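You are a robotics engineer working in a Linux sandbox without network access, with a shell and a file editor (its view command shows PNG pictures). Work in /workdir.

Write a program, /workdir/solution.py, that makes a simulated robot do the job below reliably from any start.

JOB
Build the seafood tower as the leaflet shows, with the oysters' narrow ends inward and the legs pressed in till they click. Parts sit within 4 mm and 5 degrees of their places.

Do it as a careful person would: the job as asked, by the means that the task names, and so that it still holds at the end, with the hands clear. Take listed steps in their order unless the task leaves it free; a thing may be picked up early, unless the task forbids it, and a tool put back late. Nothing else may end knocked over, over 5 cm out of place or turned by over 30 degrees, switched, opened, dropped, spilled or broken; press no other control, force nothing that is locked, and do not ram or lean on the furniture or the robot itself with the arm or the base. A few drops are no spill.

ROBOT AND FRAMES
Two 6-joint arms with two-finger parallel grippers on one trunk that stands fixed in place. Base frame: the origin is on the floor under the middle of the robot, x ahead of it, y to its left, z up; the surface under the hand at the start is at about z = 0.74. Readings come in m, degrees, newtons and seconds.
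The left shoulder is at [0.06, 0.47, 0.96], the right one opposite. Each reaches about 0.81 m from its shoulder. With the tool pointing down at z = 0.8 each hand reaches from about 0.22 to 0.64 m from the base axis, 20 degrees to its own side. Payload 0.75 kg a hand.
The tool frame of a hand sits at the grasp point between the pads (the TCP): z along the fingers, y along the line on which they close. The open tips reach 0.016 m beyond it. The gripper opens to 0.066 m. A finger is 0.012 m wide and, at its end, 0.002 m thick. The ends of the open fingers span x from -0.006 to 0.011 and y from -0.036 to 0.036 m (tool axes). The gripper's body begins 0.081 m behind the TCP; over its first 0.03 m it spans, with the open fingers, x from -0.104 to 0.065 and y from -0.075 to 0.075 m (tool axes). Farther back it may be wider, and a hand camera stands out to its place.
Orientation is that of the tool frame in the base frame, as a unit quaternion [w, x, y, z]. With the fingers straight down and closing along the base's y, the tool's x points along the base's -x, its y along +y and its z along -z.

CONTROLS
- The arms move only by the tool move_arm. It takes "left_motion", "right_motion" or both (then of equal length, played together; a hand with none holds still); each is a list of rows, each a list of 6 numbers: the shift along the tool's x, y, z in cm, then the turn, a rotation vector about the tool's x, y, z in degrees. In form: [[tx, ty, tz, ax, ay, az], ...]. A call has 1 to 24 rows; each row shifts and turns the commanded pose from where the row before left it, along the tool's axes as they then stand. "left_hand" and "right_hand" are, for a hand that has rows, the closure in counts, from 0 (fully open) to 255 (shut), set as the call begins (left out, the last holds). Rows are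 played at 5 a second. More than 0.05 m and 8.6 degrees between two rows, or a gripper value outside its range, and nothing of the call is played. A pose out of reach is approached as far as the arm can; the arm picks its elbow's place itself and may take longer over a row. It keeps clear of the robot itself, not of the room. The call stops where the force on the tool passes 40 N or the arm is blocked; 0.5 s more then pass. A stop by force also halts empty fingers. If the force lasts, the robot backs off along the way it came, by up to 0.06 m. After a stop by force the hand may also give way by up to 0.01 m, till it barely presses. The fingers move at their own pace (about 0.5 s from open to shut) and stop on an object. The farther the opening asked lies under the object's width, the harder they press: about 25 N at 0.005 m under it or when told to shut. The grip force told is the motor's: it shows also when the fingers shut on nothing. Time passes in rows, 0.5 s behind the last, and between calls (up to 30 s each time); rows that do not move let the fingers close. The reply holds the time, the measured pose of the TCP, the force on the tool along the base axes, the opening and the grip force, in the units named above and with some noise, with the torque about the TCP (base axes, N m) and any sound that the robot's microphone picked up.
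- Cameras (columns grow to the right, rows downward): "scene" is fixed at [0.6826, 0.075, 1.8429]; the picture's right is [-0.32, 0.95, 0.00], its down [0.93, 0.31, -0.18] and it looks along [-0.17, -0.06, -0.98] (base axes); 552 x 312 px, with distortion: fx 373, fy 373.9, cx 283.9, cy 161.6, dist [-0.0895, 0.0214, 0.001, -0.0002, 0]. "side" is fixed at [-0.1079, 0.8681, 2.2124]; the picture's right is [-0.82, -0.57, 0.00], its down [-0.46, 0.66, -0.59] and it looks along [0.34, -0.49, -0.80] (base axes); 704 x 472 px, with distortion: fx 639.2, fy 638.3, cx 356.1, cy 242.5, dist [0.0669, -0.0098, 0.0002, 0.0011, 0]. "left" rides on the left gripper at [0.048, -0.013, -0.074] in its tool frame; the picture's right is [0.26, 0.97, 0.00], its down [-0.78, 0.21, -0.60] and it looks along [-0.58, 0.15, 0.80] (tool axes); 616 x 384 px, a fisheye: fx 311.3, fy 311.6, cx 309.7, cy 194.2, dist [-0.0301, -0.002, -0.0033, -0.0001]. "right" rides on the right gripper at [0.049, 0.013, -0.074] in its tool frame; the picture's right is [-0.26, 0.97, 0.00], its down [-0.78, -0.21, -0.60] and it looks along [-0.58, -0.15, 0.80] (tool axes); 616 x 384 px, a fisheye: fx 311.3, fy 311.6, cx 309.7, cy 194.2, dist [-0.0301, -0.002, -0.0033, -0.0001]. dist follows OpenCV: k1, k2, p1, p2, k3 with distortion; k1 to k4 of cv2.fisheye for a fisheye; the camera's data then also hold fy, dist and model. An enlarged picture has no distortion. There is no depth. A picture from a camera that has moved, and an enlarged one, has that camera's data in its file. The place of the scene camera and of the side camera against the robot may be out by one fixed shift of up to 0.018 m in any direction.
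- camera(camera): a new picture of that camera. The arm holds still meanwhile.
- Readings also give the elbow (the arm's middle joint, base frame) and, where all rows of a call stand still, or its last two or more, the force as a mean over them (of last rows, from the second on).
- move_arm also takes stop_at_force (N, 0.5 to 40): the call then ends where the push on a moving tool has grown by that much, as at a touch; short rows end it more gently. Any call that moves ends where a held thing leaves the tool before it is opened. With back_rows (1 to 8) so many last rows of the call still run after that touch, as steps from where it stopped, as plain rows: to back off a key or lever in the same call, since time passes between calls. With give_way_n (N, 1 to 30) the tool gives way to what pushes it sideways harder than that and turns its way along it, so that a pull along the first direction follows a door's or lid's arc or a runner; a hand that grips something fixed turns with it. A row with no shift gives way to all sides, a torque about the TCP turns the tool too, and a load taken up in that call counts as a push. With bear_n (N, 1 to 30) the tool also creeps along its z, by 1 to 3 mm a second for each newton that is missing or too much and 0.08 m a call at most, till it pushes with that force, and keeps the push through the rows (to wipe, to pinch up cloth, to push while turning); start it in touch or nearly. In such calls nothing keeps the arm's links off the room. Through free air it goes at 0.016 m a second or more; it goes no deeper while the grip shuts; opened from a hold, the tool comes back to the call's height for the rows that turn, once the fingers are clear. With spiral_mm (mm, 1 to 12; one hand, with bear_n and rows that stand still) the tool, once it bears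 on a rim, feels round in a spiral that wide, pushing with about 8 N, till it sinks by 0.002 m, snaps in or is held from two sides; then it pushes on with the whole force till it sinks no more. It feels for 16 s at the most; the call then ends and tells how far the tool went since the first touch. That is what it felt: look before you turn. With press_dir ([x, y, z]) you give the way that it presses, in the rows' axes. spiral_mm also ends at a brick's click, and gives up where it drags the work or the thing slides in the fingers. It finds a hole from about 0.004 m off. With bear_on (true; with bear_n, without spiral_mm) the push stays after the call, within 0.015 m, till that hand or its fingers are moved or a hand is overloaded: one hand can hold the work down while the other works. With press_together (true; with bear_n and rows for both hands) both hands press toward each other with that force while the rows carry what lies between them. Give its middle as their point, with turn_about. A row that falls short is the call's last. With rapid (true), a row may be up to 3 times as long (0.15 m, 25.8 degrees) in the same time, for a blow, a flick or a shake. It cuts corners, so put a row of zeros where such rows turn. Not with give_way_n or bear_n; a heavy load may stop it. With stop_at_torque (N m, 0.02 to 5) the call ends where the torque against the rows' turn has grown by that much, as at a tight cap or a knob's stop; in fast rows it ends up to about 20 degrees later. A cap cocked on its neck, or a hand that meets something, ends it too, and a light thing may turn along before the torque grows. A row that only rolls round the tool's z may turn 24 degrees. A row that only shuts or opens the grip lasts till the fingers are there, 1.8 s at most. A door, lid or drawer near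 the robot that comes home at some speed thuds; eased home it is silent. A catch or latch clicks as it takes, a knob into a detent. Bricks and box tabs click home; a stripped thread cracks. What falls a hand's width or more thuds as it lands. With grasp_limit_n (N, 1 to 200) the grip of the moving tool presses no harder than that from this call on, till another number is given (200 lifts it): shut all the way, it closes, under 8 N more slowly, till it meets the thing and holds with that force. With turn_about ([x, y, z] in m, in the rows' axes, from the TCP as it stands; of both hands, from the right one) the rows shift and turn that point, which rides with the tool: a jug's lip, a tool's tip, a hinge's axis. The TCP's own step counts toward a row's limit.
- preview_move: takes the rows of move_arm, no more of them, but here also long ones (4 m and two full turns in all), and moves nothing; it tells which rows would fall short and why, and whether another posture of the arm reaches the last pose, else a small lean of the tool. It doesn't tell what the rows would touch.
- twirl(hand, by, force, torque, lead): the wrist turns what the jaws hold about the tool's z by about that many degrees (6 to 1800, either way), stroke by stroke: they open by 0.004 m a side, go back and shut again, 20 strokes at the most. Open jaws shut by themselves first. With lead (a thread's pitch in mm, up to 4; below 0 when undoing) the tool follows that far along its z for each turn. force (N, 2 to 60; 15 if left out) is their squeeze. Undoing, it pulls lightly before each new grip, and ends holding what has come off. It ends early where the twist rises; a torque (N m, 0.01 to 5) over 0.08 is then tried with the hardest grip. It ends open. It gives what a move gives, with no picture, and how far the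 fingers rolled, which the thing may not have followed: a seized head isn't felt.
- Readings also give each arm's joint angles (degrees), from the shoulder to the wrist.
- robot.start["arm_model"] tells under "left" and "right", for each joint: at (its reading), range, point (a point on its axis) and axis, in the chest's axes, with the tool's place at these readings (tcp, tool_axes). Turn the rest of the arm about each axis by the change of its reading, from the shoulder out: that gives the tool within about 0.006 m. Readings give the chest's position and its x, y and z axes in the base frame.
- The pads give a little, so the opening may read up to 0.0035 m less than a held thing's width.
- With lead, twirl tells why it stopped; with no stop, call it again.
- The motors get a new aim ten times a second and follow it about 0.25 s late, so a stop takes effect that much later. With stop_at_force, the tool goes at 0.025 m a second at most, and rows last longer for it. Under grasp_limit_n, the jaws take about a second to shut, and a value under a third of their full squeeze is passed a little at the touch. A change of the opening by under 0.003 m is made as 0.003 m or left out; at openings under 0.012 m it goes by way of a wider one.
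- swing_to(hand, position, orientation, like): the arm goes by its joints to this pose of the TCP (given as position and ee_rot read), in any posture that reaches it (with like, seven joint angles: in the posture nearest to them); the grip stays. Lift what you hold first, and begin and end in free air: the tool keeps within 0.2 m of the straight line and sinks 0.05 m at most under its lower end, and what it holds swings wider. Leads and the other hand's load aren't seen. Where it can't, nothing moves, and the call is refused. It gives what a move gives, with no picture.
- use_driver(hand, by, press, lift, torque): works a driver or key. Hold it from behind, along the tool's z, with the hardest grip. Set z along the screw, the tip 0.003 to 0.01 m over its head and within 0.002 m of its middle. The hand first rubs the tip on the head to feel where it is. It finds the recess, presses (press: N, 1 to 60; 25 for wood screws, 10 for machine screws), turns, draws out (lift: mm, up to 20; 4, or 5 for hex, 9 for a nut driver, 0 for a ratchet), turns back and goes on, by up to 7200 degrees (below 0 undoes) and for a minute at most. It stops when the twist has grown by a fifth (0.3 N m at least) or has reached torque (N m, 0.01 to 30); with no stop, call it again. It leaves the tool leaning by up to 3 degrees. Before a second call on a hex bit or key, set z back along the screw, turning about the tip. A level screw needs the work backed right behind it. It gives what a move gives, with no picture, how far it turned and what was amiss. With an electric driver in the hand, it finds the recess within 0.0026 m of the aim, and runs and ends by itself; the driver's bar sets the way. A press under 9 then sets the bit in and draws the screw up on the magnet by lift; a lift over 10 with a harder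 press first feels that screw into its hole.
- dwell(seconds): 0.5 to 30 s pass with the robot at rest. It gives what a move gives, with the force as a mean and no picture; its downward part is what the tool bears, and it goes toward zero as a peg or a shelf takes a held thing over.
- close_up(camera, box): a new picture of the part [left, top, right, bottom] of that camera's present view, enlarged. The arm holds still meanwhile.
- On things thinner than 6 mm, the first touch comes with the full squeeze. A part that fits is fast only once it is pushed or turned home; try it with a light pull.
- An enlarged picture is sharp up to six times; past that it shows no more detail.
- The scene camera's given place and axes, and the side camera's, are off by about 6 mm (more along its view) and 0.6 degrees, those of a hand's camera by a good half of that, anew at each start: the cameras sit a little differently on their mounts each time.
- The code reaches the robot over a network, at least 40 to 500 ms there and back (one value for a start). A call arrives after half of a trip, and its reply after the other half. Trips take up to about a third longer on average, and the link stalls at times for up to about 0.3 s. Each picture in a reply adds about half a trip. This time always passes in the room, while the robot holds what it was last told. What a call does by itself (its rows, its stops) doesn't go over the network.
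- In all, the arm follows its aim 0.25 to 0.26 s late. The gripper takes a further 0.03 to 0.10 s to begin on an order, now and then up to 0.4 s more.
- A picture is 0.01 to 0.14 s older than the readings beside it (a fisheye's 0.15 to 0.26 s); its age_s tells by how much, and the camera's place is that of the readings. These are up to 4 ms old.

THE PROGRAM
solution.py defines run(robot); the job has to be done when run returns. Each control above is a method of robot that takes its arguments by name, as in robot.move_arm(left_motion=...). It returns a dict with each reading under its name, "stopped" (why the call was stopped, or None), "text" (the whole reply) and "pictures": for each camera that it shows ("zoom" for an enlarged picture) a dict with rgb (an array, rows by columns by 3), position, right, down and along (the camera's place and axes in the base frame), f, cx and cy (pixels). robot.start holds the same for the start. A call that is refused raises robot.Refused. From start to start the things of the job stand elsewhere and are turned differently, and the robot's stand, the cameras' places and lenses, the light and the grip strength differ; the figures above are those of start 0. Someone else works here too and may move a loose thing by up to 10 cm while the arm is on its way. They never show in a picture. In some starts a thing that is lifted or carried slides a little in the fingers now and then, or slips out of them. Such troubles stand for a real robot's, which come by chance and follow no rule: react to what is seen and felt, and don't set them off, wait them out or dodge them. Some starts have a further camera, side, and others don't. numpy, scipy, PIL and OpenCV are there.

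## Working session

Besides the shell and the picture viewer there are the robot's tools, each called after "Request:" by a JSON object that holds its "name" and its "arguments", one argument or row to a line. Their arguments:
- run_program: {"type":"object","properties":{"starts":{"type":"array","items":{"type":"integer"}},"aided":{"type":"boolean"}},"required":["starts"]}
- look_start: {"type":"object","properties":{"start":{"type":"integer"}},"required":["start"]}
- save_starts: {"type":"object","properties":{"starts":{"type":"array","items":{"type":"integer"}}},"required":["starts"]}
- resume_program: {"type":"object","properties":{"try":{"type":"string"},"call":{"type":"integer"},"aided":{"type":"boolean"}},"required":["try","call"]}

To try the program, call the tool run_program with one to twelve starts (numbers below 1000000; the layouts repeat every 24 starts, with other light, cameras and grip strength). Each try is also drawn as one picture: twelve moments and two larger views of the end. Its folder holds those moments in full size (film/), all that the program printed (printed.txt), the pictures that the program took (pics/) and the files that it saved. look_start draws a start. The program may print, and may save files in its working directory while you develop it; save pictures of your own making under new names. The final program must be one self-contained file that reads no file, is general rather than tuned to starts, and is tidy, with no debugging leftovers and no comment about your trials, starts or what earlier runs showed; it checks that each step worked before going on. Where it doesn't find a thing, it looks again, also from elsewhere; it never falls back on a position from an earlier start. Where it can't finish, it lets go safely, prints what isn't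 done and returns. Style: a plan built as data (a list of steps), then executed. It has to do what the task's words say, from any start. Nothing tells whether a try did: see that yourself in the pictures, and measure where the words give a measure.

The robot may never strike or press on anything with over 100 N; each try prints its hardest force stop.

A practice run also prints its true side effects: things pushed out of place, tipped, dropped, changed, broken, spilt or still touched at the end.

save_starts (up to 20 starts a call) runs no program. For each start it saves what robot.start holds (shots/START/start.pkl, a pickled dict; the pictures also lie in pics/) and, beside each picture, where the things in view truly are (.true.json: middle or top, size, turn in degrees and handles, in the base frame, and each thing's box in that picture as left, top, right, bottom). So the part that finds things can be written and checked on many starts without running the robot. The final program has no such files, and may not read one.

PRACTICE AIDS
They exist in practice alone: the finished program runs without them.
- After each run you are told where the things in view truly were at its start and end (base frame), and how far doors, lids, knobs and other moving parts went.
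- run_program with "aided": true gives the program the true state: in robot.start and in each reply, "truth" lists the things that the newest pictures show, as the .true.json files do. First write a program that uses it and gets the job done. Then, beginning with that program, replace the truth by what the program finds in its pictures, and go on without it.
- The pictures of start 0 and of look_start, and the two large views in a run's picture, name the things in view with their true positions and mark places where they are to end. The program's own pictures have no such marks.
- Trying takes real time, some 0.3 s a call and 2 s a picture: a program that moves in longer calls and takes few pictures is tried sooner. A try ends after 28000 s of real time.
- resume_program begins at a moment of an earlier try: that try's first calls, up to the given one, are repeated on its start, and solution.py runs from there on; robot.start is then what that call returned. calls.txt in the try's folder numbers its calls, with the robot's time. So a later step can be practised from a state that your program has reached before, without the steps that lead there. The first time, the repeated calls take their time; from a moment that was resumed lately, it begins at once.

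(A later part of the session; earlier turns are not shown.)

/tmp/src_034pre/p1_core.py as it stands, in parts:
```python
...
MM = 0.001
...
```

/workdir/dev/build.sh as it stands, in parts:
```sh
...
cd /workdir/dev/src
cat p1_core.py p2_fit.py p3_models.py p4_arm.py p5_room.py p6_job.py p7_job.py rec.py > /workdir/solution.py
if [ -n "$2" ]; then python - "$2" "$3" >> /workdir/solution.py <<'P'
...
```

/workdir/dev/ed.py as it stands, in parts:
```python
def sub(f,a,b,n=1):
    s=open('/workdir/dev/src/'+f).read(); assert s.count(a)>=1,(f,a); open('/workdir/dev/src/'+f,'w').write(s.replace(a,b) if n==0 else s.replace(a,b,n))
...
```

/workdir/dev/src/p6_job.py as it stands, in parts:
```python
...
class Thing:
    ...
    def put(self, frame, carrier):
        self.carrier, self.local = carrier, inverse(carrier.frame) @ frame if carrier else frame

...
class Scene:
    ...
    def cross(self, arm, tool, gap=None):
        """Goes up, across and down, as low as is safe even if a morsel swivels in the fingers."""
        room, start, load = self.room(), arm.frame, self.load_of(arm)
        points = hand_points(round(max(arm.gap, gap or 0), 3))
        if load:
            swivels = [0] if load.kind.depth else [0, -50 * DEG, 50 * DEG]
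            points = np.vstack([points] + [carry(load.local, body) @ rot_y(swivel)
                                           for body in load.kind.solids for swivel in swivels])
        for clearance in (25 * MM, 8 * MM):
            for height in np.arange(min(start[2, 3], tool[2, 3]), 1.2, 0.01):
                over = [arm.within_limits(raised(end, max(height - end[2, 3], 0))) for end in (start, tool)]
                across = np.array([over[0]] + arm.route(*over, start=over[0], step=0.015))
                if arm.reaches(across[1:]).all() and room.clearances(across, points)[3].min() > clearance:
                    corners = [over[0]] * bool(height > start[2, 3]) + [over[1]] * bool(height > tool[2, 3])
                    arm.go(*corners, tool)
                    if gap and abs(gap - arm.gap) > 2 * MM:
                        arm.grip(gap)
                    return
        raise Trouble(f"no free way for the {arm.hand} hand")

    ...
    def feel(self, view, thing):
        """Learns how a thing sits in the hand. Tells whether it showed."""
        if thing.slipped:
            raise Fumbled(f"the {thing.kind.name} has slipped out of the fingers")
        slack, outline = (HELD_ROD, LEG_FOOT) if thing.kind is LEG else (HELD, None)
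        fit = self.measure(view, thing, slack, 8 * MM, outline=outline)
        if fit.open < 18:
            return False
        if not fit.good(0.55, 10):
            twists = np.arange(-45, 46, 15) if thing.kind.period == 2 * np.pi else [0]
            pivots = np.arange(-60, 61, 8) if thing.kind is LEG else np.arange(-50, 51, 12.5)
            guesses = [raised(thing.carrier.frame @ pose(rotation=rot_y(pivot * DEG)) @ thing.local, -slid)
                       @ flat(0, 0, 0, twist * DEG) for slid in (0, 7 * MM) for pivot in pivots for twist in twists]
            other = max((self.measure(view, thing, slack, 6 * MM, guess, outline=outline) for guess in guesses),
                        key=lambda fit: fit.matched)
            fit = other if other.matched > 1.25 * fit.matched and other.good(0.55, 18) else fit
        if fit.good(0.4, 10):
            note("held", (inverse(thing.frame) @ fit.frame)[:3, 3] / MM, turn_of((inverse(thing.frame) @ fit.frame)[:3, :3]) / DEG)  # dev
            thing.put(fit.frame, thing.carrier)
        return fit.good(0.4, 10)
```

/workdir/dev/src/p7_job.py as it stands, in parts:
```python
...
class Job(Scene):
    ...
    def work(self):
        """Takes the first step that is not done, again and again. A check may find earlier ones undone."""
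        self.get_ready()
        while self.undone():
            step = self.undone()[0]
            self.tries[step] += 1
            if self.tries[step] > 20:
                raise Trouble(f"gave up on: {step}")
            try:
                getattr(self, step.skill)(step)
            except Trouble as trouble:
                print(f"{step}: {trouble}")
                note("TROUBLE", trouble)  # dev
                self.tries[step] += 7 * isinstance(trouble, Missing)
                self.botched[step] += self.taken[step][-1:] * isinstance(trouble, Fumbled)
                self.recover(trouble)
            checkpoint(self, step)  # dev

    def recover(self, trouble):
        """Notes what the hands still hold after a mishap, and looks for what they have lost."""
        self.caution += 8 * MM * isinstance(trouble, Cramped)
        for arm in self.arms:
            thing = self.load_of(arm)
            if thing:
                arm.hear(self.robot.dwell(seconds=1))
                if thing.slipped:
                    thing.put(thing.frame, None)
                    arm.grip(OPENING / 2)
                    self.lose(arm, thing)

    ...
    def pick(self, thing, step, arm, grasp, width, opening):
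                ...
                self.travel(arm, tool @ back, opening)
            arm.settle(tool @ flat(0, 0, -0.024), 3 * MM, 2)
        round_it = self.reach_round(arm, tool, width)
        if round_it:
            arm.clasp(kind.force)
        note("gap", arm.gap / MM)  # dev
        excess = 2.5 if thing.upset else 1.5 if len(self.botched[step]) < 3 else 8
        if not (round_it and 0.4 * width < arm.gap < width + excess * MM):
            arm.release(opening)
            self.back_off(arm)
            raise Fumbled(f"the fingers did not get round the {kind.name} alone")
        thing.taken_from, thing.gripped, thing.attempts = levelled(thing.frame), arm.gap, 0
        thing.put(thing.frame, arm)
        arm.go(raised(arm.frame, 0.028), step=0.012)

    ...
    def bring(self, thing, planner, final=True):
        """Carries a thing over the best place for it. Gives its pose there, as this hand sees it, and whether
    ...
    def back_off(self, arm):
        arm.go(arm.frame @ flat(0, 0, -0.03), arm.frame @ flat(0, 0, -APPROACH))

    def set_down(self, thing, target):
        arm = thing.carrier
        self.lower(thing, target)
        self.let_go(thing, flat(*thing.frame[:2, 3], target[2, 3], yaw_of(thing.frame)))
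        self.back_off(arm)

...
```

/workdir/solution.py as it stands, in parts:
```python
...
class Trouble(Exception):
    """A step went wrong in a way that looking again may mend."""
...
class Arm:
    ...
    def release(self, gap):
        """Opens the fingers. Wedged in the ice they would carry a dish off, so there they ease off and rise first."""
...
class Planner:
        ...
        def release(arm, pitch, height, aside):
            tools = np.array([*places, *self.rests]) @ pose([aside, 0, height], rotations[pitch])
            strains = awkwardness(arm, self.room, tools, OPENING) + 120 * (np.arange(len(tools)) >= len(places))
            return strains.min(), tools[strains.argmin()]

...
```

```bash
cd /workdir/dev; python - <<'E'
from ed import *
sub('p7_job.py','''                self.tries[step] += 7 * isinstance(trouble, Missing)
                self.botched[step] += self.taken[step][-1:] * isinstance(trouble, Fumbled)
                self.recover(trouble)
''','''                self.recover(step, trouble)
''')
sub('p7_job.py','''    def recover(self, trouble):
        """Notes what the hands still hold after a mishap, and looks for what they have lost."""
''','''    def recover(self, step, trouble):
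        """Notes what the hands still hold after a mishap, and looks for what they have lost."""
        self.tries[step] += 7 * isinstance(trouble, Missing)
''')
sub('p7_job.py','''                if thing.slipped:
                    thing.put(thing.frame, None)
''','''                if thing.slipped:
                    self.botched[step] += self.taken[step][-1:]
                    thing.put(thing.frame, None)
''')
sub('p7_job.py','''            arm.release(opening)
            self.back_off(arm)
            raise Fumbled(''','''            self.botched[step].append((arm, grasp))
            arm.release(opening)
            self.back_off(arm)
            raise Trouble(''')
sub('p6_job.py','raise Fumbled(','raise Trouble(')
E
./build.sh x_all; grep -n "Planner(" *.py src/*.py | cut -c1-140; python -m pyflakes ../solution.py 2>/dev/null | head
```

```text
src/p7_job.py:81:        return Planner(self.arms, room, thing.kind, goals, self.rests(room, thing),
src/x_tip2.py:17:                planner = Planner(job.arms, room, K, [thing.frame], [pose(s, rot_z(y)) for s in spots for y in ROUND])
```

```bash
cd /workdir/dev; python - <<'E'
from ed import *
sub('p7_job.py','''            try:
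                getattr(self, step.skill)(step)
''','''            try:
                self.mind_hands(step)
                getattr(self, step.skill)(step)
''')
sub('p7_job.py','''                self.recover(step, trouble)
''','''                self.tries[step] += 7 * isinstance(trouble, Missing)
                self.caution += 8 * MM * isinstance(trouble, Cramped)
''')
sub('p7_job.py','''    def recover(self, step, trouble):
        """Notes what the hands still hold after a mishap, and looks for what they have lost."""
        self.tries[step] += 7 * isinstance(trouble, Missing)
        self.caution += 8 * MM * isinstance(trouble, Cramped)
''','''    def mind_hands(self, step):
        """Notes what the hands still hold after a mishap, and looks for what they have lost."""
''')
sub('p7_job.py','''                if thing:
                    self.set_down(thing, self.bring(''','''                if thing and not thing.slipped:
                    self.set_down(thing, self.bring(''')
E
./build.sh x_all
```

```text
(no output)
```

Request:
{"name": "run_program", "arguments": {
  "starts": [106,107,108,109,110,111,112,113,114,115,116,117],
  "aided": true
}}

```text
start 106: the program ran to its end; ended at 1367 s after 684 calls; force stops 0; side effects: none; picture: runs/035_start106/film.png
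truly, at the start (base frame, m): large ice platter middle [0.375, -0.048, 0.76], turned -90.0 degrees; oyster middle [0.283, 0.337, 0.755], turned 5.0 degrees; oyster middle [0.283, 0.254, 0.755], turned -7.0 degrees; oyster middle [0.283, 0.171, 0.755], turned 3.0 degrees; oyster middle [0.375, 0.337, 0.755], turned -4.0 degrees; oyster middle [0.375, 0.254, 0.755], turned 8.0 degrees; oyster middle [0.375, 0.171, 0.755], turned -3.0 degrees; lemon half middle [0.308, -0.274, 0.755], turned -95.0 degrees; lemon half middle [0.302, -0.34, 0.755], turned -95.0 degrees; lemon half middle [0.296, -0.406, 0.755], turned -95.0 degrees; sauce pot middle [0.29, -0.472, 0.761], turned -95.0 degrees; small ice dish middle [0.471, -0.358, 0.777], turned -95.0 degrees; prawn middle [0.455, 0.34, 0.752], turned 6.0 degrees; mussel middle [0.591, 0.309, 0.749], turned -99.0 degrees; prawn middle [0.455, 0.256, 0.752], turned -5.0 degrees; mussel middle [0.627, 0.226, 0.749], turned -80.0 degrees
truly, at the end (base frame, m): large ice platter middle [0.375, -0.048, 0.76], turned -90.0 degrees; oyster middle [0.376, 0.049, 0.771], turned 90.0 degrees; oyster middle [0.294, -0.096, 0.771], turned -151.0 degrees; oyster middle [0.376, -0.141, 0.771], turned -92.0 degrees; oyster middle [0.295, 0.002, 0.771], turned 151.0 degrees; oyster middle [0.458, 0.0, 0.771], turned 32.0 degrees; oyster middle [0.457, -0.094, 0.771], turned -29.0 degrees; lemon half middle [0.432, 0.051, 0.771], turned 114.0 degrees; lemon half middle [0.429, -0.145, 0.771], turned -95.0 degrees; lemon half middle [0.263, -0.046, 0.771], turned -95.0 degrees; sauce pot middle [0.374, -0.049, 0.777], turned -96.0 degrees; small ice dish middle [0.387, -0.047, 0.904], turned -91.0 degrees; prawn middle [0.347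, 0.0, 0.892], turned 120.0 degrees; mussel middle [0.325, -0.046, 0.892], turned 179.0 degrees; prawn middle [0.351, -0.093, 0.892], turned -120.0 degrees; mussel middle [0.401, -0.002, 0.892], turned 58.0 degrees
6 troubles 683 EVAL sa1 1.4mm 0deg z0 t0 | oy6 3.4mm 2deg z0 t0 | le3 2.2mm 0deg z0 t0 | sm1 1.9mm 1deg z0 t0 | pr2 2.6mm 1deg z2 t2 | mu2 2.1mm 1deg z2 t0

start 107: the program ran to its end; ended at 1481 s after 745 calls; force stops 0; side effects: none; picture: runs/035_start107/film.png
truly, at the start (base frame, m): large ice platter middle [0.448, -0.15, 0.76], turned -90.0 degrees; oyster middle [0.323, 0.26, 0.755], turned -162.0 degrees; oyster middle [0.341, 0.165, 0.755], turned -7.0 degrees; oyster middle [0.341, 0.082, 0.755], turned 3.0 degrees; oyster middle [0.433, 0.248, 0.755], turned -4.0 degrees; oyster middle [0.433, 0.165, 0.755], turned 8.0 degrees; oyster middle [0.433, 0.082, 0.755], turned -3.0 degrees; lemon half middle [0.335, -0.372, 0.755], turned -90.0 degrees; lemon half middle [0.335, -0.438, 0.755], turned -90.0 degrees; lemon half middle [0.359, -0.498, 0.755], turned 95.0 degrees; sauce pot middle [0.364, -0.573, 0.761], turned 86.0 degrees; small ice dish middle [0.505, -0.44, 0.777], turned -90.0 degrees; prawn middle [0.513, 0.25, 0.752], turned 6.0 degrees; mussel middle [0.583, 0.08, 0.753], turned 139.0 degrees; prawn middle [0.513, 0.167, 0.752], turned -5.0 degrees; mussel middle [0.697, 0.119, 0.749], turned 173.0 degrees
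truly, at the end (base frame, m): large ice platter middle [0.448, -0.15, 0.76], turned -90.0 degrees; oyster middle [0.366, -0.104, 0.771], turned 151.0 degrees; oyster middle [0.366, -0.199, 0.771], turned -150.0 degrees; oyster middle [0.447, -0.244, 0.771], turned -91.0 degrees; oyster middle [0.449, -0.054, 0.771], turned 90.0 degrees; oyster middle [0.531, -0.104, 0.771], turned 31.0 degrees; oyster middle [0.532, -0.197, 0.771], turned -30.0 degrees; lemon half middle [0.504, -0.052, 0.771], turned 30.0 degrees; lemon half middle [0.505, -0.249, 0.771], turned -141.0 degrees; lemon half middle [0.336, -0.151, 0.771], turned 171.0 degrees; sauce pot middle [0.447, -0.152, 0.777], turned 87.0 degrees; small ice dish middle [0.46, -0.151, 0.904], turned -90.0 degrees; prawn middle [0.421, -0.105, 0.892], turned 121.0 degrees; mussel middle [0.474, -0.195, 0.892], turned -60.0 degrees; prawn middle [0.423, -0.195, 0.892], turned -119.0 degrees; mussel middle [0.474, -0.105, 0.892], turned 60.0 degrees
1 troubles 744 EVAL sa1 2.2mm 0deg z0 t0 | oy6 1.8mm 1deg z0 t0 | le3 2.2mm 0deg z0 t0 | sm1 1.8mm 0deg z0 t0 | pr2 3.1mm 1deg z2 t0 | mu2 2.1mm 0deg z2 t0

start 108: the program ran to its end; ended at 1737 s after 769 calls; force stops 0; side effects: none; picture: runs/035_start108/film.png
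truly, at the start (base frame, m): large ice platter middle [0.475, -0.041, 0.76], turned -92.0 degrees; oyster middle [0.341, 0.348, 0.755], turned 5.0 degrees; oyster middle [0.341, 0.265, 0.755], turned -7.0 degrees; oyster middle [0.341, 0.182, 0.755], turned 3.0 degrees; oyster middle [0.433, 0.348, 0.755], turned -4.0 degrees; oyster middle [0.433, 0.265, 0.755], turned 8.0 degrees; oyster middle [0.433, 0.182, 0.755], turned -3.0 degrees; lemon half middle [0.317, -0.274, 0.755], turned -88.0 degrees; lemon half middle [0.32, -0.339, 0.755], turned -88.0 degrees; lemon half middle [0.322, -0.405, 0.755], turned -88.0 degrees; sauce pot middle [0.325, -0.471, 0.761], turned -88.0 degrees; small ice dish middle [0.49, -0.335, 0.777], turned -88.0 degrees; prawn middle [0.513, 0.35, 0.752], turned 6.0 degrees; mussel middle [0.721, 0.251, 0.749], turned 160.0 degrees; prawn middle [0.513, 0.267, 0.752], turned -5.0 degrees; mussel middle [0.6, 0.259, 0.753], turned -74.0 degrees
truly, at the end (base frame, m): large ice platter middle [0.476, -0.041, 0.76], turned -92.0 degrees; oyster middle [0.396, 0.01, 0.771], turned 149.0 degrees; oyster middle [0.391, -0.086, 0.771], turned -151.0 degrees; oyster middle [0.472, -0.136, 0.771], turned -91.0 degrees; oyster middle [0.48, 0.053, 0.771], turned 88.0 degrees; oyster middle [0.558, 0.003, 0.771], turned 29.0 degrees; oyster middle [0.557, -0.091, 0.771], turned -32.0 degrees; lemon half middle [0.535, 0.056, 0.771], turned 61.0 degrees; lemon half middle [0.528, -0.139, 0.771], turned -92.0 degrees; lemon half middle [0.365, -0.037, 0.771], turned 1.0 degrees; sauce pot middle [0.475, -0.04, 0.777], turned 75.0 degrees; small ice dish middle [0.471, -0.03, 0.904], turned 28.0 degrees; prawn middle [0.45, -0.085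, 0.892], turned -121.0 degrees; mussel middle [0.5, -0.086, 0.892], turned -62.0 degrees; prawn middle [0.529, -0.042, 0.892], turned -2.0 degrees; mussel middle [0.426, -0.038, 0.892], turned 180.0 degrees
2 troubles 768 EVAL sa1 1.4mm 0deg z0 t0 | oy6 2.0mm 1deg z0 t0 | le3 2.0mm 0deg z0 t0 | sm1 1.7mm 0deg z0 t0 | pr2 2.4mm 1deg z2 t0 | mu2 1.7mm 2deg z2 t0

start 109: the program ran to its end; ended at 382 s after 164 calls; force stops 0; side effects: none; picture: runs/035_start109/film.png
truly, at the start (base frame, m): large ice platter middle [0.457, -0.107, 0.76], turned -176.0 degrees; oyster middle [0.382, 0.301, 0.755], turned 6.0 degrees; oyster middle [0.383, 0.218, 0.755], turned -6.0 degrees; oyster middle [0.385, 0.135, 0.755], turned 4.0 degrees; oyster middle [0.474, 0.302, 0.755], turned -3.0 degrees; oyster middle [0.475, 0.219, 0.755], turned 9.0 degrees; oyster middle [0.477, 0.136, 0.755], turned -2.0 degrees; lemon half middle [0.385, -0.322, 0.755], turned -90.0 degrees; lemon half middle [0.385, -0.388, 0.755], turned -90.0 degrees; lemon half middle [0.385, -0.454, 0.755], turned -90.0 degrees; sauce pot middle [0.385, -0.52, 0.761], turned -90.0 degrees; small ice dish middle [0.555, -0.39, 0.777], turned -90.0 degrees; prawn middle [0.553, 0.306, 0.752], turned 7.0 degrees; mussel middle [0.733, 0.227, 0.749], turned -147.0 degrees; prawn middle [0.555, 0.223, 0.752], turned -4.0 degrees; mussel middle [0.728, 0.314, 0.749], turned -16.0 degrees
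truly, at the end (base frame, m): large ice platter middle [0.457, -0.107, 0.76], turned -176.0 degrees; oyster middle [0.382, 0.301, 0.755], turned 6.0 degrees; oyster middle [0.383, 0.218, 0.755], turned -6.0 degrees; oyster middle [0.551, -0.102, 0.771], turned 3.0 degrees; oyster middle [0.474, 0.302, 0.755], turned -3.0 degrees; oyster middle [0.474, 0.226, 0.755], turned 20.0 degrees; oyster middle [0.473, 0.182, 0.755], turned 0.0 degrees; lemon half middle [0.385, -0.322, 0.755], turned -90.0 degrees; lemon half middle [0.385, -0.388, 0.755], turned -90.0 degrees; lemon half middle [0.385, -0.454, 0.755], turned -90.0 degrees; sauce pot middle [0.456, -0.108, 0.777], turned -86.0 degrees; small ice dish middle [0.555, -0.39, 0.777], turned -90.0 degrees; prawn middle [0.553, 0.306, 0.752], turned 7.0 degrees; mussel middle [0.733, 0.227, 0.749], turned -147.0 degrees; prawn middle [0.555, 0.223, 0.752], turned -4.0 degrees; mussel middle [0.728, 0.314, 0.749], turned -16.0 degrees
stopping: gave up on: lay oyster at 270 degrees on the platter
not done: 23 lay oyster at 270 degrees on the platter
19 troubles 163 EVAL sa1 1.4mm 0deg z0 t0 | oy6 330.0mm 130deg z16 t0 | le3 285.1mm 0deg z16 t0 | sm1 296.2mm 34deg z127 t0 | pr2 651.7mm 124deg z10 t0 | mu2 678.5mm 153deg z14 t0

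start 110: the program ran to its end; ended at 1659 s after 767 calls; force stops 0; side effects: none; picture: runs/035_start110/film.png
truly, at the start (base frame, m): large ice platter middle [0.399, -0.059, 0.76], turned -89.0 degrees; oyster middle [0.287, 0.344, 0.755], turned 6.0 degrees; oyster middle [0.288, 0.261, 0.755], turned -6.0 degrees; oyster middle [0.26, 0.161, 0.755], turned 61.0 degrees; oyster middle [0.379, 0.345, 0.755], turned -3.0 degrees; oyster middle [0.38, 0.262, 0.755], turned 9.0 degrees; oyster middle [0.381, 0.179, 0.755], turned -2.0 degrees; lemon half middle [0.299, -0.274, 0.755], turned -92.0 degrees; lemon half middle [0.297, -0.34, 0.755], turned -92.0 degrees; lemon half middle [0.295, -0.406, 0.755], turned -92.0 degrees; sauce pot middle [0.293, -0.472, 0.761], turned -92.0 degrees; small ice dish middle [0.467, -0.347, 0.777], turned -92.0 degrees; prawn middle [0.458, 0.348, 0.752], turned 7.0 degrees; mussel middle [0.669, 0.204, 0.749], turned 2.0 degrees; prawn middle [0.46, 0.265, 0.752], turned -4.0 degrees; mussel middle [0.578, 0.307, 0.749], turned -85.0 degrees
truly, at the end (base frame, m): large ice platter middle [0.399, -0.059, 0.76], turned -89.0 degrees; oyster middle [0.316, -0.015, 0.771], turned 151.0 degrees; oyster middle [0.319, -0.109, 0.771], turned -149.0 degrees; oyster middle [0.4, -0.155, 0.771], turned -89.0 degrees; oyster middle [0.396, 0.034, 0.771], turned 91.0 degrees; oyster middle [0.479, -0.011, 0.771], turned 31.0 degrees; oyster middle [0.484, -0.105, 0.771], turned -28.0 degrees; lemon half middle [0.454, 0.04, 0.771], turned 120.0 degrees; lemon half middle [0.456, -0.156, 0.771], turned -90.0 degrees; lemon half middle [0.288, -0.062, 0.771], turned -15.0 degrees; sauce pot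 middle [0.401, -0.06, 0.777], turned -90.0 degrees; small ice dish middle [0.41, -0.059, 0.904], turned -89.0 degrees; prawn middle [0.372, -0.013, 0.892], turned 121.0 degrees; mussel middle [0.426, -0.104, 0.892], turned -61.0 degrees; prawn middle [0.374, -0.106, 0.892], turned -120.0 degrees; mussel middle [0.423, -0.017, 0.892], turned 61.0 degrees
5 troubles 766 EVAL sa1 2.2mm 0deg z0 t0 | oy6 2.4mm 1deg z0 t0 | le3 1.4mm 0deg z0 t0 | sm1 0.5mm 0deg z0 t0 | pr2 1.8mm 1deg z2 t0 | mu2 2.7mm 2deg z2 t0

start 111: the program ran to its end; ended at 2273 s after 1037 calls; force stops 0; side effects: none; picture: runs/035_start111/film.png
truly, at the start (base frame, m): large ice platter middle [0.414, -0.061, 0.76], turned -91.0 degrees; oyster middle [0.272, 0.361, 0.755], turned 149.0 degrees; oyster middle [0.291, 0.265, 0.755], turned -7.0 degrees; oyster middle [0.291, 0.182, 0.755], turned 3.0 degrees; oyster middle [0.383, 0.348, 0.755], turned -4.0 degrees; oyster middle [0.383, 0.265, 0.755], turned 8.0 degrees; oyster middle [0.383, 0.182, 0.755], turned -3.0 degrees; lemon half middle [0.264, -0.272, 0.755], turned -166.0 degrees; lemon half middle [0.285, -0.338, 0.755], turned -90.0 degrees; lemon half middle [0.285, -0.404, 0.755], turned -90.0 degrees; sauce pot middle [0.285, -0.47, 0.761], turned -90.0 degrees; small ice dish middle [0.455, -0.34, 0.777], turned -90.0 degrees; prawn middle [0.463, 0.35, 0.752], turned 6.0 degrees; mussel middle [0.634, 0.236, 0.749], turned 115.0 degrees; prawn middle [0.463, 0.267, 0.752], turned -5.0 degrees; mussel middle [0.533, 0.2, 0.753], turned 78.0 degrees
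truly, at the end (base frame, m): large ice platter middle [0.414, -0.061, 0.76], turned -91.0 degrees; oyster middle [0.332, -0.013, 0.771], turned 150.0 degrees; oyster middle [0.331, -0.107, 0.771], turned -150.0 degrees; oyster middle [0.414, -0.156, 0.771], turned -90.0 degrees; oyster middle [0.416, 0.033, 0.771], turned 89.0 degrees; oyster middle [0.498, -0.014, 0.771], turned 29.0 degrees; oyster middle [0.497, -0.111, 0.771], turned -30.0 degrees; lemon half middle [0.471, 0.035, 0.771], turned -31.0 degrees; lemon half middle [0.469, -0.158, 0.771], turned -91.0 degrees; lemon half middle [0.301, -0.058, 0.771], turned -16.0 degrees; sauce pot middle [0.414, -0.06, 0.777], turned -91.0 degrees; small ice dish middle [0.425, -0.061, 0.904], turned -91.0 degrees; prawn middle [0.387, -0.014, 0.892], turned 121.0 degrees; mussel middle [0.439, -0.018, 0.892], turned 61.0 degrees; prawn middle [0.387, -0.108, 0.892], turned -121.0 degrees; mussel middle [0.438, -0.104, 0.892], turned -61.0 degrees
7 troubles 1036 EVAL sa1 1.0mm 0deg z0 t0 | oy6 1.9mm 1deg z0 t0 | le3 1.5mm 0deg z0 t0 | sm1 0.5mm 0deg z0 t0 | pr2 1.6mm 2deg z2 t0 | mu2 2.0mm 2deg z2 t0

start 112: the program ran to its end; ended at 1350 s after 688 calls; force stops 0; side effects: none; picture: runs/035_start112/film.png
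truly, at the start (base frame, m): large ice platter middle [0.417, -0.059, 0.76], turned -89.0 degrees; oyster middle [0.286, 0.347, 0.755], turned 2.0 degrees; oyster middle [0.282, 0.265, 0.755], turned -10.0 degrees; oyster middle [0.278, 0.182, 0.755], turned 0.0 degrees; oyster middle [0.378, 0.343, 0.755], turned -7.0 degrees; oyster middle [0.374, 0.261, 0.755], turned 5.0 degrees; oyster middle [0.37, 0.178, 0.755], turned -6.0 degrees; lemon half middle [0.288, -0.271, 0.755], turned 124.0 degrees; lemon half middle [0.275, -0.338, 0.755], turned -91.0 degrees; lemon half middle [0.274, -0.404, 0.755], turned -91.0 degrees; sauce pot middle [0.273, -0.47, 0.761], turned -91.0 degrees; small ice dish middle [0.445, -0.344, 0.777], turned -91.0 degrees; prawn middle [0.457, 0.342, 0.752], turned 4.0 degrees; mussel middle [0.628, 0.274, 0.749], turned -109.0 degrees; prawn middle [0.454, 0.259, 0.752], turned -7.0 degrees; mussel middle [0.525, 0.287, 0.753], turned -46.0 degrees
truly, at the end (base frame, m): large ice platter middle [0.417, -0.059, 0.76], turned -89.0 degrees; oyster middle [0.336, -0.011, 0.771], turned 151.0 degrees; oyster middle [0.335, -0.106, 0.771], turned -149.0 degrees; oyster middle [0.418, -0.154, 0.771], turned -89.0 degrees; oyster middle [0.418, 0.036, 0.771], turned 92.0 degrees; oyster middle [0.498, -0.009, 0.771], turned 31.0 degrees; oyster middle [0.5, -0.104, 0.771], turned -30.0 degrees; lemon half middle [0.473, 0.04, 0.771], turned -85.0 degrees; lemon half middle [0.474, -0.153, 0.771], turned -90.0 degrees; lemon half middle [0.305, -0.06, 0.771], turned -15.0 degrees; sauce pot middle [0.416, -0.058, 0.777], turned -90.0 degrees; small ice dish middle [0.429, -0.058, 0.904], turned -89.0 degrees; prawn middle [0.388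, -0.013, 0.892], turned 121.0 degrees; mussel middle [0.369, -0.058, 0.892], turned -179.0 degrees; prawn middle [0.394, -0.104, 0.892], turned -120.0 degrees; mussel middle [0.443, -0.014, 0.892], turned 61.0 degrees
1 troubles 687 EVAL sa1 1.4mm 0deg z0 t0 | oy6 2.9mm 1deg z0 t0 | le3 2.1mm 0deg z0 t0 | sm1 1.7mm 0deg z0 t0 | pr2 1.9mm 1deg z2 t0 | mu2 1.8mm 0deg z2 t0

start 113: the program ran to its end; ended at 1739 s after 814 calls; force stops 0; side effects: none; picture: runs/035_start113/film.png
truly, at the start (base frame, m): large ice platter middle [0.51, -0.043, 0.76], turned -91.0 degrees; oyster middle [0.379, 0.357, 0.755], turned 3.0 degrees; oyster middle [0.376, 0.274, 0.755], turned -9.0 degrees; oyster middle [0.374, 0.191, 0.755], turned 1.0 degrees; oyster middle [0.471, 0.355, 0.755], turned -6.0 degrees; oyster middle [0.468, 0.272, 0.755], turned 6.0 degrees; oyster middle [0.466, 0.189, 0.755], turned -5.0 degrees; lemon half middle [0.409, -0.27, 0.755], turned -97.0 degrees; lemon half middle [0.401, -0.335, 0.755], turned -97.0 degrees; lemon half middle [0.393, -0.401, 0.755], turned -97.0 degrees; sauce pot middle [0.385, -0.466, 0.761], turned -97.0 degrees; small ice dish middle [0.569, -0.358, 0.777], turned -97.0 degrees; prawn middle [0.55, 0.354, 0.752], turned 4.0 degrees; mussel middle [0.71, 0.251, 0.749], turned -80.0 degrees; prawn middle [0.548, 0.271, 0.752], turned -7.0 degrees; mussel middle [0.621, 0.376, 0.753], turned 167.0 degrees
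truly, at the end (base frame, m): large ice platter middle [0.51, -0.043, 0.76], turned -91.0 degrees; oyster middle [0.429, 0.005, 0.771], turned 148.0 degrees; oyster middle [0.427, -0.089, 0.771], turned -150.0 degrees; oyster middle [0.508, -0.138, 0.771], turned -90.0 degrees; oyster middle [0.511, 0.05, 0.771], turned 90.0 degrees; oyster middle [0.593, 0.003, 0.771], turned 29.0 degrees; oyster middle [0.592, -0.091, 0.771], turned -30.0 degrees; lemon half middle [0.566, 0.054, 0.771], turned -128.0 degrees; lemon half middle [0.565, -0.141, 0.771], turned -98.0 degrees; lemon half middle [0.397, -0.044, 0.771], turned -8.0 degrees; sauce pot middle [0.508, -0.044, 0.777], turned -98.0 degrees; small ice dish middle [0.521, -0.044, 0.904], turned -91.0 degrees; prawn middle [0.483, 0.003, 0.892], turned 121.0 degrees; mussel middle [0.536, 0.001, 0.892], turned 61.0 degrees; prawn middle [0.485, -0.088, 0.892], turned -122.0 degrees; mussel middle [0.46, -0.044, 0.892], turned 179.0 degrees
0 troubles 813 EVAL sa1 2.2mm 0deg z0 t0 | oy6 2.1mm 1deg z0 t0 | le3 3.1mm 0deg z0 t0 | sm1 1.0mm 0deg z0 t0 | pr2 2.3mm 2deg z2 t0 | mu2 1.3mm 2deg z2 t0

start 114: the program ran to its end; ended at 260 s after 112 calls; force stops 0; side effects: none; picture: runs/035_start114/film.png
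truly, at the start (base frame, m): large ice platter middle [0.418, -0.154, 0.76], turned -90.0 degrees; oyster middle [0.281, 0.258, 0.755], turned 2.0 degrees; oyster middle [0.276, 0.175, 0.755], turned -10.0 degrees; oyster middle [0.271, 0.092, 0.755], turned 0.0 degrees; oyster middle [0.373, 0.252, 0.755], turned -7.0 degrees; oyster middle [0.368, 0.169, 0.755], turned 5.0 degrees; oyster middle [0.363, 0.087, 0.755], turned -6.0 degrees; lemon half middle [0.271, -0.369, 0.755], turned -89.0 degrees; lemon half middle [0.272, -0.435, 0.755], turned -89.0 degrees; lemon half middle [0.273, -0.501, 0.755], turned -89.0 degrees; sauce pot middle [0.274, -0.567, 0.761], turned -89.0 degrees; small ice dish middle [0.442, -0.435, 0.777], turned -89.0 degrees; prawn middle [0.452, 0.25, 0.752], turned 3.0 degrees; mussel middle [0.642, 0.219, 0.749], turned 129.0 degrees; prawn middle [0.448, 0.167, 0.752], turned -8.0 degrees; mussel middle [0.622, 0.144, 0.749], turned 171.0 degrees
truly, at the end (base frame, m): large ice platter middle [0.418, -0.155, 0.76], turned -90.0 degrees; oyster middle [0.281, 0.258, 0.755], turned 2.0 degrees; oyster middle [0.276, 0.175, 0.755], turned -10.0 degrees; oyster middle [0.271, 0.092, 0.755], turned 0.0 degrees; oyster middle [0.373, 0.252, 0.755], turned -7.0 degrees; oyster middle [0.368, 0.17, 0.755], turned 5.0 degrees; oyster middle [0.369, 0.126, 0.755], turned -7.0 degrees; lemon half middle [0.271, -0.369, 0.755], turned -89.0 degrees; lemon half middle [0.272, -0.435, 0.755], turned -89.0 degrees; lemon half middle [0.273, -0.501, 0.755], turned -89.0 degrees; sauce pot middle [0.416, -0.154, 0.777], turned -91.0 degrees; small ice dish middle [0.442, -0.435, 0.777], turned -89.0 degrees; prawn middle [0.452, 0.25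, 0.752], turned 3.0 degrees; mussel middle [0.642, 0.219, 0.749], turned 129.0 degrees; prawn middle [0.448, 0.167, 0.752], turned -8.0 degrees; mussel middle [0.622, 0.144, 0.749], turned 171.0 degrees
stopping: gave up on: lay oyster at 330 degrees on the platter
not done: 24 lay oyster at 330 degrees on the platter
17 troubles 111 EVAL sa1 2.2mm 0deg z0 t0 | oy6 346.3mm 150deg z16 t0 | le3 320.0mm 0deg z16 t0 | sm1 280.5mm 1deg z127 t0 | pr2 642.2mm 129deg z10 t0 | mu2 637.3mm 110deg z14 t0

start 115: the program ran to its end; ended at 1565 s after 752 calls; force stops 0; side effects: none; picture: runs/035_start115/film.png
truly, at the start (base frame, m): large ice platter middle [0.405, -0.049, 0.76], turned -91.0 degrees; oyster middle [0.278, 0.376, 0.755], turned -150.0 degrees; oyster middle [0.277, 0.281, 0.755], turned -80.0 degrees; oyster middle [0.291, 0.182, 0.755], turned 3.0 degrees; oyster middle [0.383, 0.348, 0.755], turned -4.0 degrees; oyster middle [0.383, 0.265, 0.755], turned 8.0 degrees; oyster middle [0.383, 0.182, 0.755], turned -3.0 degrees; lemon half middle [0.285, -0.272, 0.755], turned -90.0 degrees; lemon half middle [0.285, -0.338, 0.755], turned -90.0 degrees; lemon half middle [0.285, -0.404, 0.755], turned -90.0 degrees; sauce pot middle [0.285, -0.47, 0.761], turned -90.0 degrees; small ice dish middle [0.455, -0.34, 0.777], turned -90.0 degrees; prawn middle [0.463, 0.35, 0.752], turned 6.0 degrees; mussel middle [0.713, 0.251, 0.749], turned 21.0 degrees; prawn middle [0.463, 0.267, 0.752], turned -5.0 degrees; mussel middle [0.616, 0.199, 0.749], turned -170.0 degrees
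truly, at the end (base frame, m): large ice platter middle [0.406, -0.048, 0.76], turned -90.0 degrees; oyster middle [0.324, -0.002, 0.771], turned 148.0 degrees; oyster middle [0.324, -0.094, 0.771], turned -150.0 degrees; oyster middle [0.405, -0.144, 0.771], turned -90.0 degrees; oyster middle [0.405, 0.046, 0.771], turned 90.0 degrees; oyster middle [0.488, -0.001, 0.771], turned 29.0 degrees; oyster middle [0.486, -0.097, 0.771], turned -29.0 degrees; lemon half middle [0.461, 0.049, 0.771], turned 42.0 degrees; lemon half middle [0.461, -0.146, 0.771], turned -90.0 degrees; lemon half middle [0.294, -0.048, 0.771], turned -14.0 degrees; sauce pot middle [0.407, -0.048, 0.777], turned -90.0 degrees; small ice dish middle [0.419, -0.048, 0.904], turned -90.0 degrees; prawn middle [0.378, -0.003, 0.892], turned 120.0 degrees; mussel middle [0.357, -0.048, 0.892], turned 180.0 degrees; prawn middle [0.38, -0.094, 0.892], turned -120.0 degrees; mussel middle [0.433, -0.005, 0.892], turned 61.0 degrees
2 troubles 751 EVAL sa1 1.0mm 0deg z0 t0 | oy6 2.7mm 2deg z0 t0 | le3 1.4mm 0deg z0 t0 | sm1 2.5mm 0deg z0 t0 | pr2 3.3mm 0deg z2 t0 | mu2 1.5mm 1deg z2 t0

start 116: the program ran to its end; ended at 1553 s after 795 calls; force stops 0; side effects: none; picture: runs/035_start116/film.png
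truly, at the start (base frame, m): large ice platter middle [0.442, -0.155, 0.76], turned -91.0 degrees; oyster middle [0.278, 0.269, 0.755], turned -59.0 degrees; oyster middle [0.281, 0.167, 0.755], turned -5.0 degrees; oyster middle [0.275, 0.079, 0.755], turned 67.0 degrees; oyster middle [0.37, 0.253, 0.755], turned -2.0 degrees; oyster middle [0.373, 0.17, 0.755], turned 10.0 degrees; oyster middle [0.376, 0.087, 0.755], turned -1.0 degrees; lemon half middle [0.285, -0.372, 0.755], turned -90.0 degrees; lemon half middle [0.285, -0.438, 0.755], turned -90.0 degrees; lemon half middle [0.285, -0.504, 0.755], turned -90.0 degrees; sauce pot middle [0.285, -0.57, 0.761], turned -90.0 degrees; small ice dish middle [0.455, -0.44, 0.777], turned -90.0 degrees; prawn middle [0.449, 0.258, 0.752], turned 8.0 degrees; mussel middle [0.516, 0.259, 0.753], turned -4.0 degrees; prawn middle [0.453, 0.175, 0.752], turned -3.0 degrees; mussel middle [0.605, 0.087, 0.749], turned -64.0 degrees
truly, at the end (base frame, m): large ice platter middle [0.442, -0.155, 0.76], turned -91.0 degrees; oyster middle [0.36, -0.105, 0.771], turned 149.0 degrees; oyster middle [0.358, -0.202, 0.771], turned -152.0 degrees; oyster middle [0.439, -0.25, 0.771], turned -92.0 degrees; oyster middle [0.443, -0.061, 0.771], turned 89.0 degrees; oyster middle [0.523, -0.11, 0.771], turned 29.0 degrees; oyster middle [0.522, -0.204, 0.771], turned -30.0 degrees; lemon half middle [0.5, -0.058, 0.771], turned 28.0 degrees; lemon half middle [0.495, -0.254, 0.771], turned -91.0 degrees; lemon half middle [0.331, -0.152, 0.771], turned -151.0 degrees; sauce pot middle [0.441, -0.156, 0.777], turned -91.0 degrees; small ice dish middle [0.454, -0.155, 0.904], turned -91.0 degrees; prawn middle [0.417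, -0.109, 0.892], turned 117.0 degrees; mussel middle [0.393, -0.153, 0.892], turned 179.0 degrees; prawn middle [0.416, -0.201, 0.892], turned -122.0 degrees; mussel middle [0.467, -0.2, 0.892], turned -61.0 degrees
5 troubles 794 EVAL sa1 1.4mm 0deg z0 t0 | oy6 2.3mm 1deg z0 t0 | le3 1.7mm 0deg z0 t0 | sm1 1.5mm 0deg z0 t0 | pr2 1.4mm 2deg z2 t0 | mu2 1.4mm 0deg z2 t0

start 117: the program ran to its end; ended at 1950 s after 843 calls; force stops 0; side effects: none; picture: runs/035_start117/film.png
truly, at the start (base frame, m): large ice platter middle [0.496, -0.051, 0.76], turned -92.0 degrees; oyster middle [0.371, 0.343, 0.755], turned -27.0 degrees; oyster middle [0.391, 0.265, 0.755], turned -7.0 degrees; oyster middle [0.391, 0.182, 0.755], turned 3.0 degrees; oyster middle [0.483, 0.348, 0.755], turned -4.0 degrees; oyster middle [0.483, 0.265, 0.755], turned 8.0 degrees; oyster middle [0.483, 0.182, 0.755], turned -3.0 degrees; lemon half middle [0.388, -0.272, 0.755], turned -92.0 degrees; lemon half middle [0.386, -0.338, 0.755], turned -92.0 degrees; lemon half middle [0.384, -0.404, 0.755], turned -92.0 degrees; sauce pot middle [0.382, -0.47, 0.761], turned -92.0 degrees; small ice dish middle [0.556, -0.345, 0.777], turned -92.0 degrees; prawn middle [0.563, 0.35, 0.752], turned 6.0 degrees; mussel middle [0.727, 0.343, 0.749], turned -81.0 degrees; prawn middle [0.563, 0.267, 0.752], turned -5.0 degrees; mussel middle [0.645, 0.249, 0.753], turned -55.0 degrees
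truly, at the end (base frame, m): large ice platter middle [0.496, -0.051, 0.76], turned -92.0 degrees; oyster middle [0.415, 0.001, 0.771], turned 147.0 degrees; oyster middle [0.412, -0.097, 0.771], turned -151.0 degrees; oyster middle [0.493, -0.145, 0.771], turned -92.0 degrees; oyster middle [0.499, 0.045, 0.771], turned 87.0 degrees; oyster middle [0.581, -0.006, 0.771], turned 27.0 degrees; oyster middle [0.576, -0.099, 0.771], turned -33.0 degrees; lemon half middle [0.554, 0.044, 0.771], turned -167.0 degrees; lemon half middle [0.549, -0.149, 0.771], turned -94.0 degrees; lemon half middle [0.385, -0.046, 0.771], turned -94.0 degrees; sauce pot middle [0.498, -0.051, 0.777], turned -137.0 degrees; small ice dish middle [0.508, -0.051, 0.904], turned -92.0 degrees; prawn middle [0.469, -0.005, 0.892], turned 118.0 degrees; mussel middle [0.447, -0.048, 0.892], turned 178.0 degrees; prawn middle [0.47, -0.096, 0.892], turned -123.0 degrees; mussel middle [0.524, -0.006, 0.892], turned 57.0 degrees
2 troubles 842 EVAL sa1 2.0mm 0deg z0 t0 | oy6 2.4mm 1deg z0 t0 | le3 1.4mm 0deg z0 t0 | sm1 1.6mm 0deg z0 t0 | pr2 2.3mm 1deg z2 t0 | mu2 1.5mm 1deg z2 t0
```

```bash
cd /workdir/runs; for s in 109 114; do echo == $s; grep -v "  fit\|thing \|survey\|calib\|fingers" 035_start$s/notes.txt | awk '!/STATE/' | cut -c1-170 | tail -42 | head -28; done; echo; for s in 106 107 108 110 111 112 115 116 117; do echo == $s; grep "TROUBLE\|wedged" 035_start$s/notes.txt | cut -c1-110; done
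```

```text
== 109
86 gap 42.10
88 held [-1.36 -1.13  0.19] [-0.6   0.39  0.4 ]
88 hop False 128.02 [0.38 0.15 0.74]
90 held [ 0.26 -0.42 -0.09] [-1.37 -0.67 -0.88]
90 hop False 117.19 [0.38 0.15 0.74]
93 place 1.12 [ 1.46 -0.4   0.81] 0.30
95 plan oyster right -35 0 45.00 60.00 23.73 47.23
103 pick 1.45 [-0.52 -0.02  1.35] -0.20
105 gap 43.80
107 held [ 0.16 -0.11 -0.82] [-0.88 -0.41 -0.06]
107 hop True 11.04
110 held [ 0.5  -0.16 -0.28] [-0.5  -0.34  0.53]
110 hop True 0.04
114 place 1.25 [ 0.72 -1.01 -1.09] -1.20
117 result oy [ 0.39 -1.74 -1.96] [ 0.02 -0.37 -0.68]
117 plan oyster left -44 10 45.00 60.00 57.00 330.36
123 TROUBLE the oyster was not where it had been
123 plan oyster left -44 10 45.00 60.00 72.00 395.38
127 TROUBLE the oyster was not where it had been
127 plan oyster left -44 10 45.00 60.00 87.00 425.08
131 TROUBLE the oyster was not where it had been
131 plan oyster left 42 -10 45.00 60.00 85.44 391.32
137 pick 1.45 [-1.27 -0.69 -0.07] -0.80
139 gap 42.70
145 plan oyster left 44 -10 45.00 60.00 94.50 710.71
152 pick 0.73 [-0.26 -0.35  0.59] -0.40
153 plan oyster left 39 -10 45.00 60.00 104.50 548.26
156 TROUBLE the oyster was not where it had been
== 114
50 held [-0.83 -1.34  2.14] [-0.02  0.06  0.19]
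50 hop True 0.05
53 held [ 1.7  -3.24  4.04] [-2.97 -0.38  0.22]
53 hop True 0.22
56 place 1.33 [1.51 0.38 1.3 ] -0.60
59 place 1.04 [0.52 1.06 1.57] -0.90
61 place 1.32 [0.22 0.67 1.58] -0.40
64 result sa [-2.56  2.31  0.74] [ 3.47  4.31 -0.11]
64 result sa [-2.56  2.31  0.74] [ 3.47  4.31 -0.11]
64 plan sauce pot right 0 0 50.00 65.00 0.00 0.00
72 pick 1.36 [-0.91  0.34 -0.95] -0.20
74 gap 46.00
76 held [ 0.76 -0.58  1.29] [ 0.52 -0.37  0.15]
76 hop True 0.39
78 held [-0.   -0.11  0.16] [-0.32  0.16  0.  ]
78 hop True 0.02
81 place 1.39 [-1.01  0.67 -0.45] -1.00
84 result sa [-1.52  0.87 -0.87] [-0.34 -0.15 -0.06]
84 plan oyster right 30 -5 45.00 60.00 38.40 61.28
88 TROUBLE the oyster was not where it had been
88 plan oyster left -39 10 45.00 60.00 52.00 180.00
96 pick 0.86 [ 0.29  0.79 -0.14] -0.30
97 plan oyster left 0 -5 45.00 52.00 240.38 325.75
100 TROUBLE the oyster was not where it had been
100 TROUBLE there is no way to move the oyster
100 TROUBLE there is no way to move the oyster
100 TROUBLE there is no way to move the oyster
100 TROUBLE there is no way to move the oyster

== 106
135 TROUBLE the right arm stopped in row 7 (right hand): the held thing left the tool; the commanded pose is n
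153 TROUBLE the right arm stopped in row 7 (right hand): the held thing left the tool; the commanded pose is n
234 TROUBLE the left arm stopped in row 7 (left hand): the held thing left the tool; the commanded pose is now
503 TROUBLE the dish did not come down over the pins
514 TROUBLE the dish did not come down over the pins
574 TROUBLE the prawn was not where it had been
== 107
112 TROUBLE the right arm stopped in row 6 (right hand): the held thing left the tool; the commanded pose is n
568 wedged 35.70 40.00
== 108
320 TROUBLE the right arm stopped in row 5 (right hand): the held thing left the tool; the commanded pose is n
504 TROUBLE the dish did not come down over the pins
== 110
77 TROUBLE the left arm would meet the robot's body
357 TROUBLE the leg did not go into its socket
371 TROUBLE the leg did not go into its socket
657 TROUBLE the fingers did not get round the mussel alone
670 TROUBLE the fingers did not get round the mussel alone
== 111
550 TROUBLE the dish did not come down over the pins
592 TROUBLE the right arm would meet the robot's body
667 TROUBLE the left arm stopped in row 8 (left hand): the held thing left the tool; the commanded pose is now
732 TROUBLE the prawn was not where it had been
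808 TROUBLE the prawn was not where it had been
832 TROUBLE the left arm stopped in row 5 (left hand): the held thing left the tool; the commanded pose is now
884 TROUBLE the prawn upside down was not where it had been
920 wedged 35.00 40.00
== 112
512 TROUBLE the right arm would meet the robot's body
== 115
105 TROUBLE the fingers did not get round the oyster alone
530 TROUBLE the prawn was not where it had been
611 wedged 37.10 40.00
== 116
469 TROUBLE the dish did not come down over the pins
480 TROUBLE the dish did not come down over the pins
491 TROUBLE the dish did not come down over the pins
502 TROUBLE the dish did not come down over the pins
513 TROUBLE the dish did not come down over the pins
== 117
139 TROUBLE the right arm stopped in row 6 (right hand): the held thing left the tool; the commanded pose is n
172 TROUBLE the right arm stopped in row 6 (right hand): the held thing left the tool; the commanded pose is n
```

```bash
cd /workdir/runs; awk '$1>=84 && $1<=100' 035_start114/notes.txt | cut -c1-170 | head -50; cat ../dev/nv.py | head -30; ls 035_start114/pics | tail -12
```

```text
84   fit sauce pot 0.98 42 [ 0.07  0.75 -1.4 ] [ 0.18  0.06 -0.  ]
84   fit sauce pot 0.98 41 [-0.11  0.42 -0.17] [1.09 0.69 0.  ]
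84   fit platter 0.96 164 [-0.25 -1.43  0.59] [0.34 0.15 0.05]
84 result sa [-1.52  0.87 -0.87] [-0.34 -0.15 -0.06]
84 STATE 84
84 plan oyster right 30 -5 45.00 60.00 38.40 61.28
88   fit oyster 0.05 5 [-0.84 -0.17 -0.03] [-0.02  0.01 -4.31]
88 TROUBLE the oyster was not where it had been
88 STATE 88
88 plan oyster left -39 10 45.00 60.00 52.00 180.00
93   fit oyster 0.75 47 [ 0.12 -5.18 -1.46] [-0.05 -0.24  0.13]
93   fit oyster 0.75 47 [ 0.77  0.06 -0.44] [-0.11 -0.4  -0.05]
96 pick 0.86 [ 0.29  0.79 -0.14] -0.30
97   >> stopped in row 1 (left hand): the held thing left the tool; the commanded pose is now the measured one
97 TROUBLE the left arm stopped in row 1 (left hand): the held thing left the tool; the commanded pose is now the measured one
97 STATE 97
97 plan oyster left 0 -5 45.00 52.00 240.38 325.75
100   fit oyster 0.21 20 [-1.33  2.38  0.64] [-0.04 -0.05  0.94]
100 TROUBLE the oyster was not where it had been
100 STATE 100
100 TROUBLE there is no way to move the oyster
100 STATE 100
100 TROUBLE there is no way to move the oyster
100 STATE 100
100 TROUBLE there is no way to move the oyster
100 STATE 100
100 TROUBLE there is no way to move the oyster
100 STATE 100
import sys,re
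# compact notes: one line per hop;  python nv.py RUN [lo hi]
f=f'/workdir/runs/{sys.argv[1]}/notes.txt'; lo=int(sys.argv[2]) if len(sys.argv)>2 else 0; hi=int(sys.argv[3]) if len(sys.argv)>3 else 1e9
full=len(sys.argv)>2
r1=lambda s:re.sub(r'\s+',' ',re.sub(r'-?\d+\.\d*',lambda m:f'{float(m.group()):.1f}'.replace('-0.0','0').replace('.0',''),s)).replace('[ ','[').replace(' ]',']')
r0=lambda s:re.sub(r'\s+',' ',re.sub(r'-?\d+\.\d*',lambda m:f'{round(float(m.group()))}',s)).replace('[ ','[').replace(' ]',']')
nums=lambda s:[float(x) for x in re.findall(r'-?\d+\.?\d*',s)]
out=''; last=None; res=0
for l in open(f):
    m=re.match(r'(\d+) +(\S+) ?(.*)',l.strip())
    if not m: continue
    c,k,rest=int(m.group(1)),m.group(2),m.group(3)
    if c<lo or c>hi or k in('calibration','thing','fingers','STATE') or (k=='survey' and not full): continue
    if k=='fit':
        q=re.match(r'(\D+) (\d\.\d+) (\d+)',rest)
        if (c,q.group(1))!=last and (full or float(q.group(2))<.56): out+=f' {q.group(1)[:2]}{float(q.group(2))*100:.0f}'+(f'/{q.group(3)}@{c}' if float(q.group(2))<.56 else '')
        last=(c,q.group(1))
    elif k=='plan': print(out) if out else 0; out=f'{c} '+r0(rest).replace('left','L').replace('right','R')
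    elif k=='hop': out+=' >'+('' if 'True' in rest else 'REST')+r0(rest.split()[1])
    elif k=='held':
        v=nums(rest)
        if full or max(map(abs,v))>3.5: out+=' H'+r0(rest)
    elif k=='result':
        v=nums(rest); e=(v[0]**2+v[1]**2)**.5; a=v[5] if rest[:2] in('oy','pr','mu') else 0
        if full or e>2 or abs(a)>2.5: out+=f' ={rest[:2]}{e:.1f}/{a:.0f}'
    elif k in('pick','place'):
        if full or nums(rest)[0]>1.9: out+=f' {k}'+r1(rest)
    elif k=='gap': out+=' G'+r0(rest)
    elif k in('down','press','off') and not full: out+=' '+k[0]+'%.0f/%.0f'%tuple(nums(rest)[-2:])
    elif k=='>>': out+=' >>'+rest[:40] if 'stopped' not in rest and not rest.startswith('stops so far') else ''
117_left.json
117_left.png
126_left.json
126_left.png
128_left.json
128_left.png
135_left.json
135_left.png
137_left.json
137_left.png
141_scene.json
141_scene.png
```

```bash
cd /workdir/runs; ls 035_start114/pics/*.png | xargs -n1 basename | tr '\n' ' '; echo; ls 035_start109/pics/*.png | xargs -n1 basename | tail -16| tr '\n' ' '; python - <<'E'
import cv2,glob,numpy as np
a=sorted(glob.glob('/workdir/runs/035_start114/pics/*.png'))[-6:-1]
b=sorted(glob.glob('/workdir/runs/035_start109/pics/*.png'))[-12:-1]
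fs=[a[0],a[2],a[4],b[0],b[5],b[10]]
ims=[]
for f in fs:
    im=cv2.imread(f); im=cv2.resize(im,(616,384)); cv2.putText(im,f[-30:],(5,20),0,.6,(0,0,255),2); ims.append(im)
cv2.imwrite('/workdir/viz/a.png',np.vstack([np.hstack(ims[:3]),np.hstack(ims[3:])]))
E
```

```text
000_left.png 000_right.png 000_scene.png 000_side.png 004_right.png 006_right.png 009_right.png 011_right.png 014_right.png 018_left.png 021_left.png 023_left.png 026_left.png 028_left.png 031_left.png 033_left.png 038_right.png 041_right.png 045_left.png 049_left.png 053_right.png 057_right.png 065_right.png 069_right.png 083_right.png 086_right.png 097_right.png 099_right.png 106_right.png 111_right.png 117_left.png 126_left.png 128_left.png 135_left.png 137_left.png 141_scene.png 
133_right.png 136_right.png 144_right.png 149_left.png 151_left.png 154_left.png 156_left.png 158_left.png 161_left.png 164_left.png 176_left.png 181_left.png 189_left.png 192_left.png 194_left.png 198_scene.png 
```

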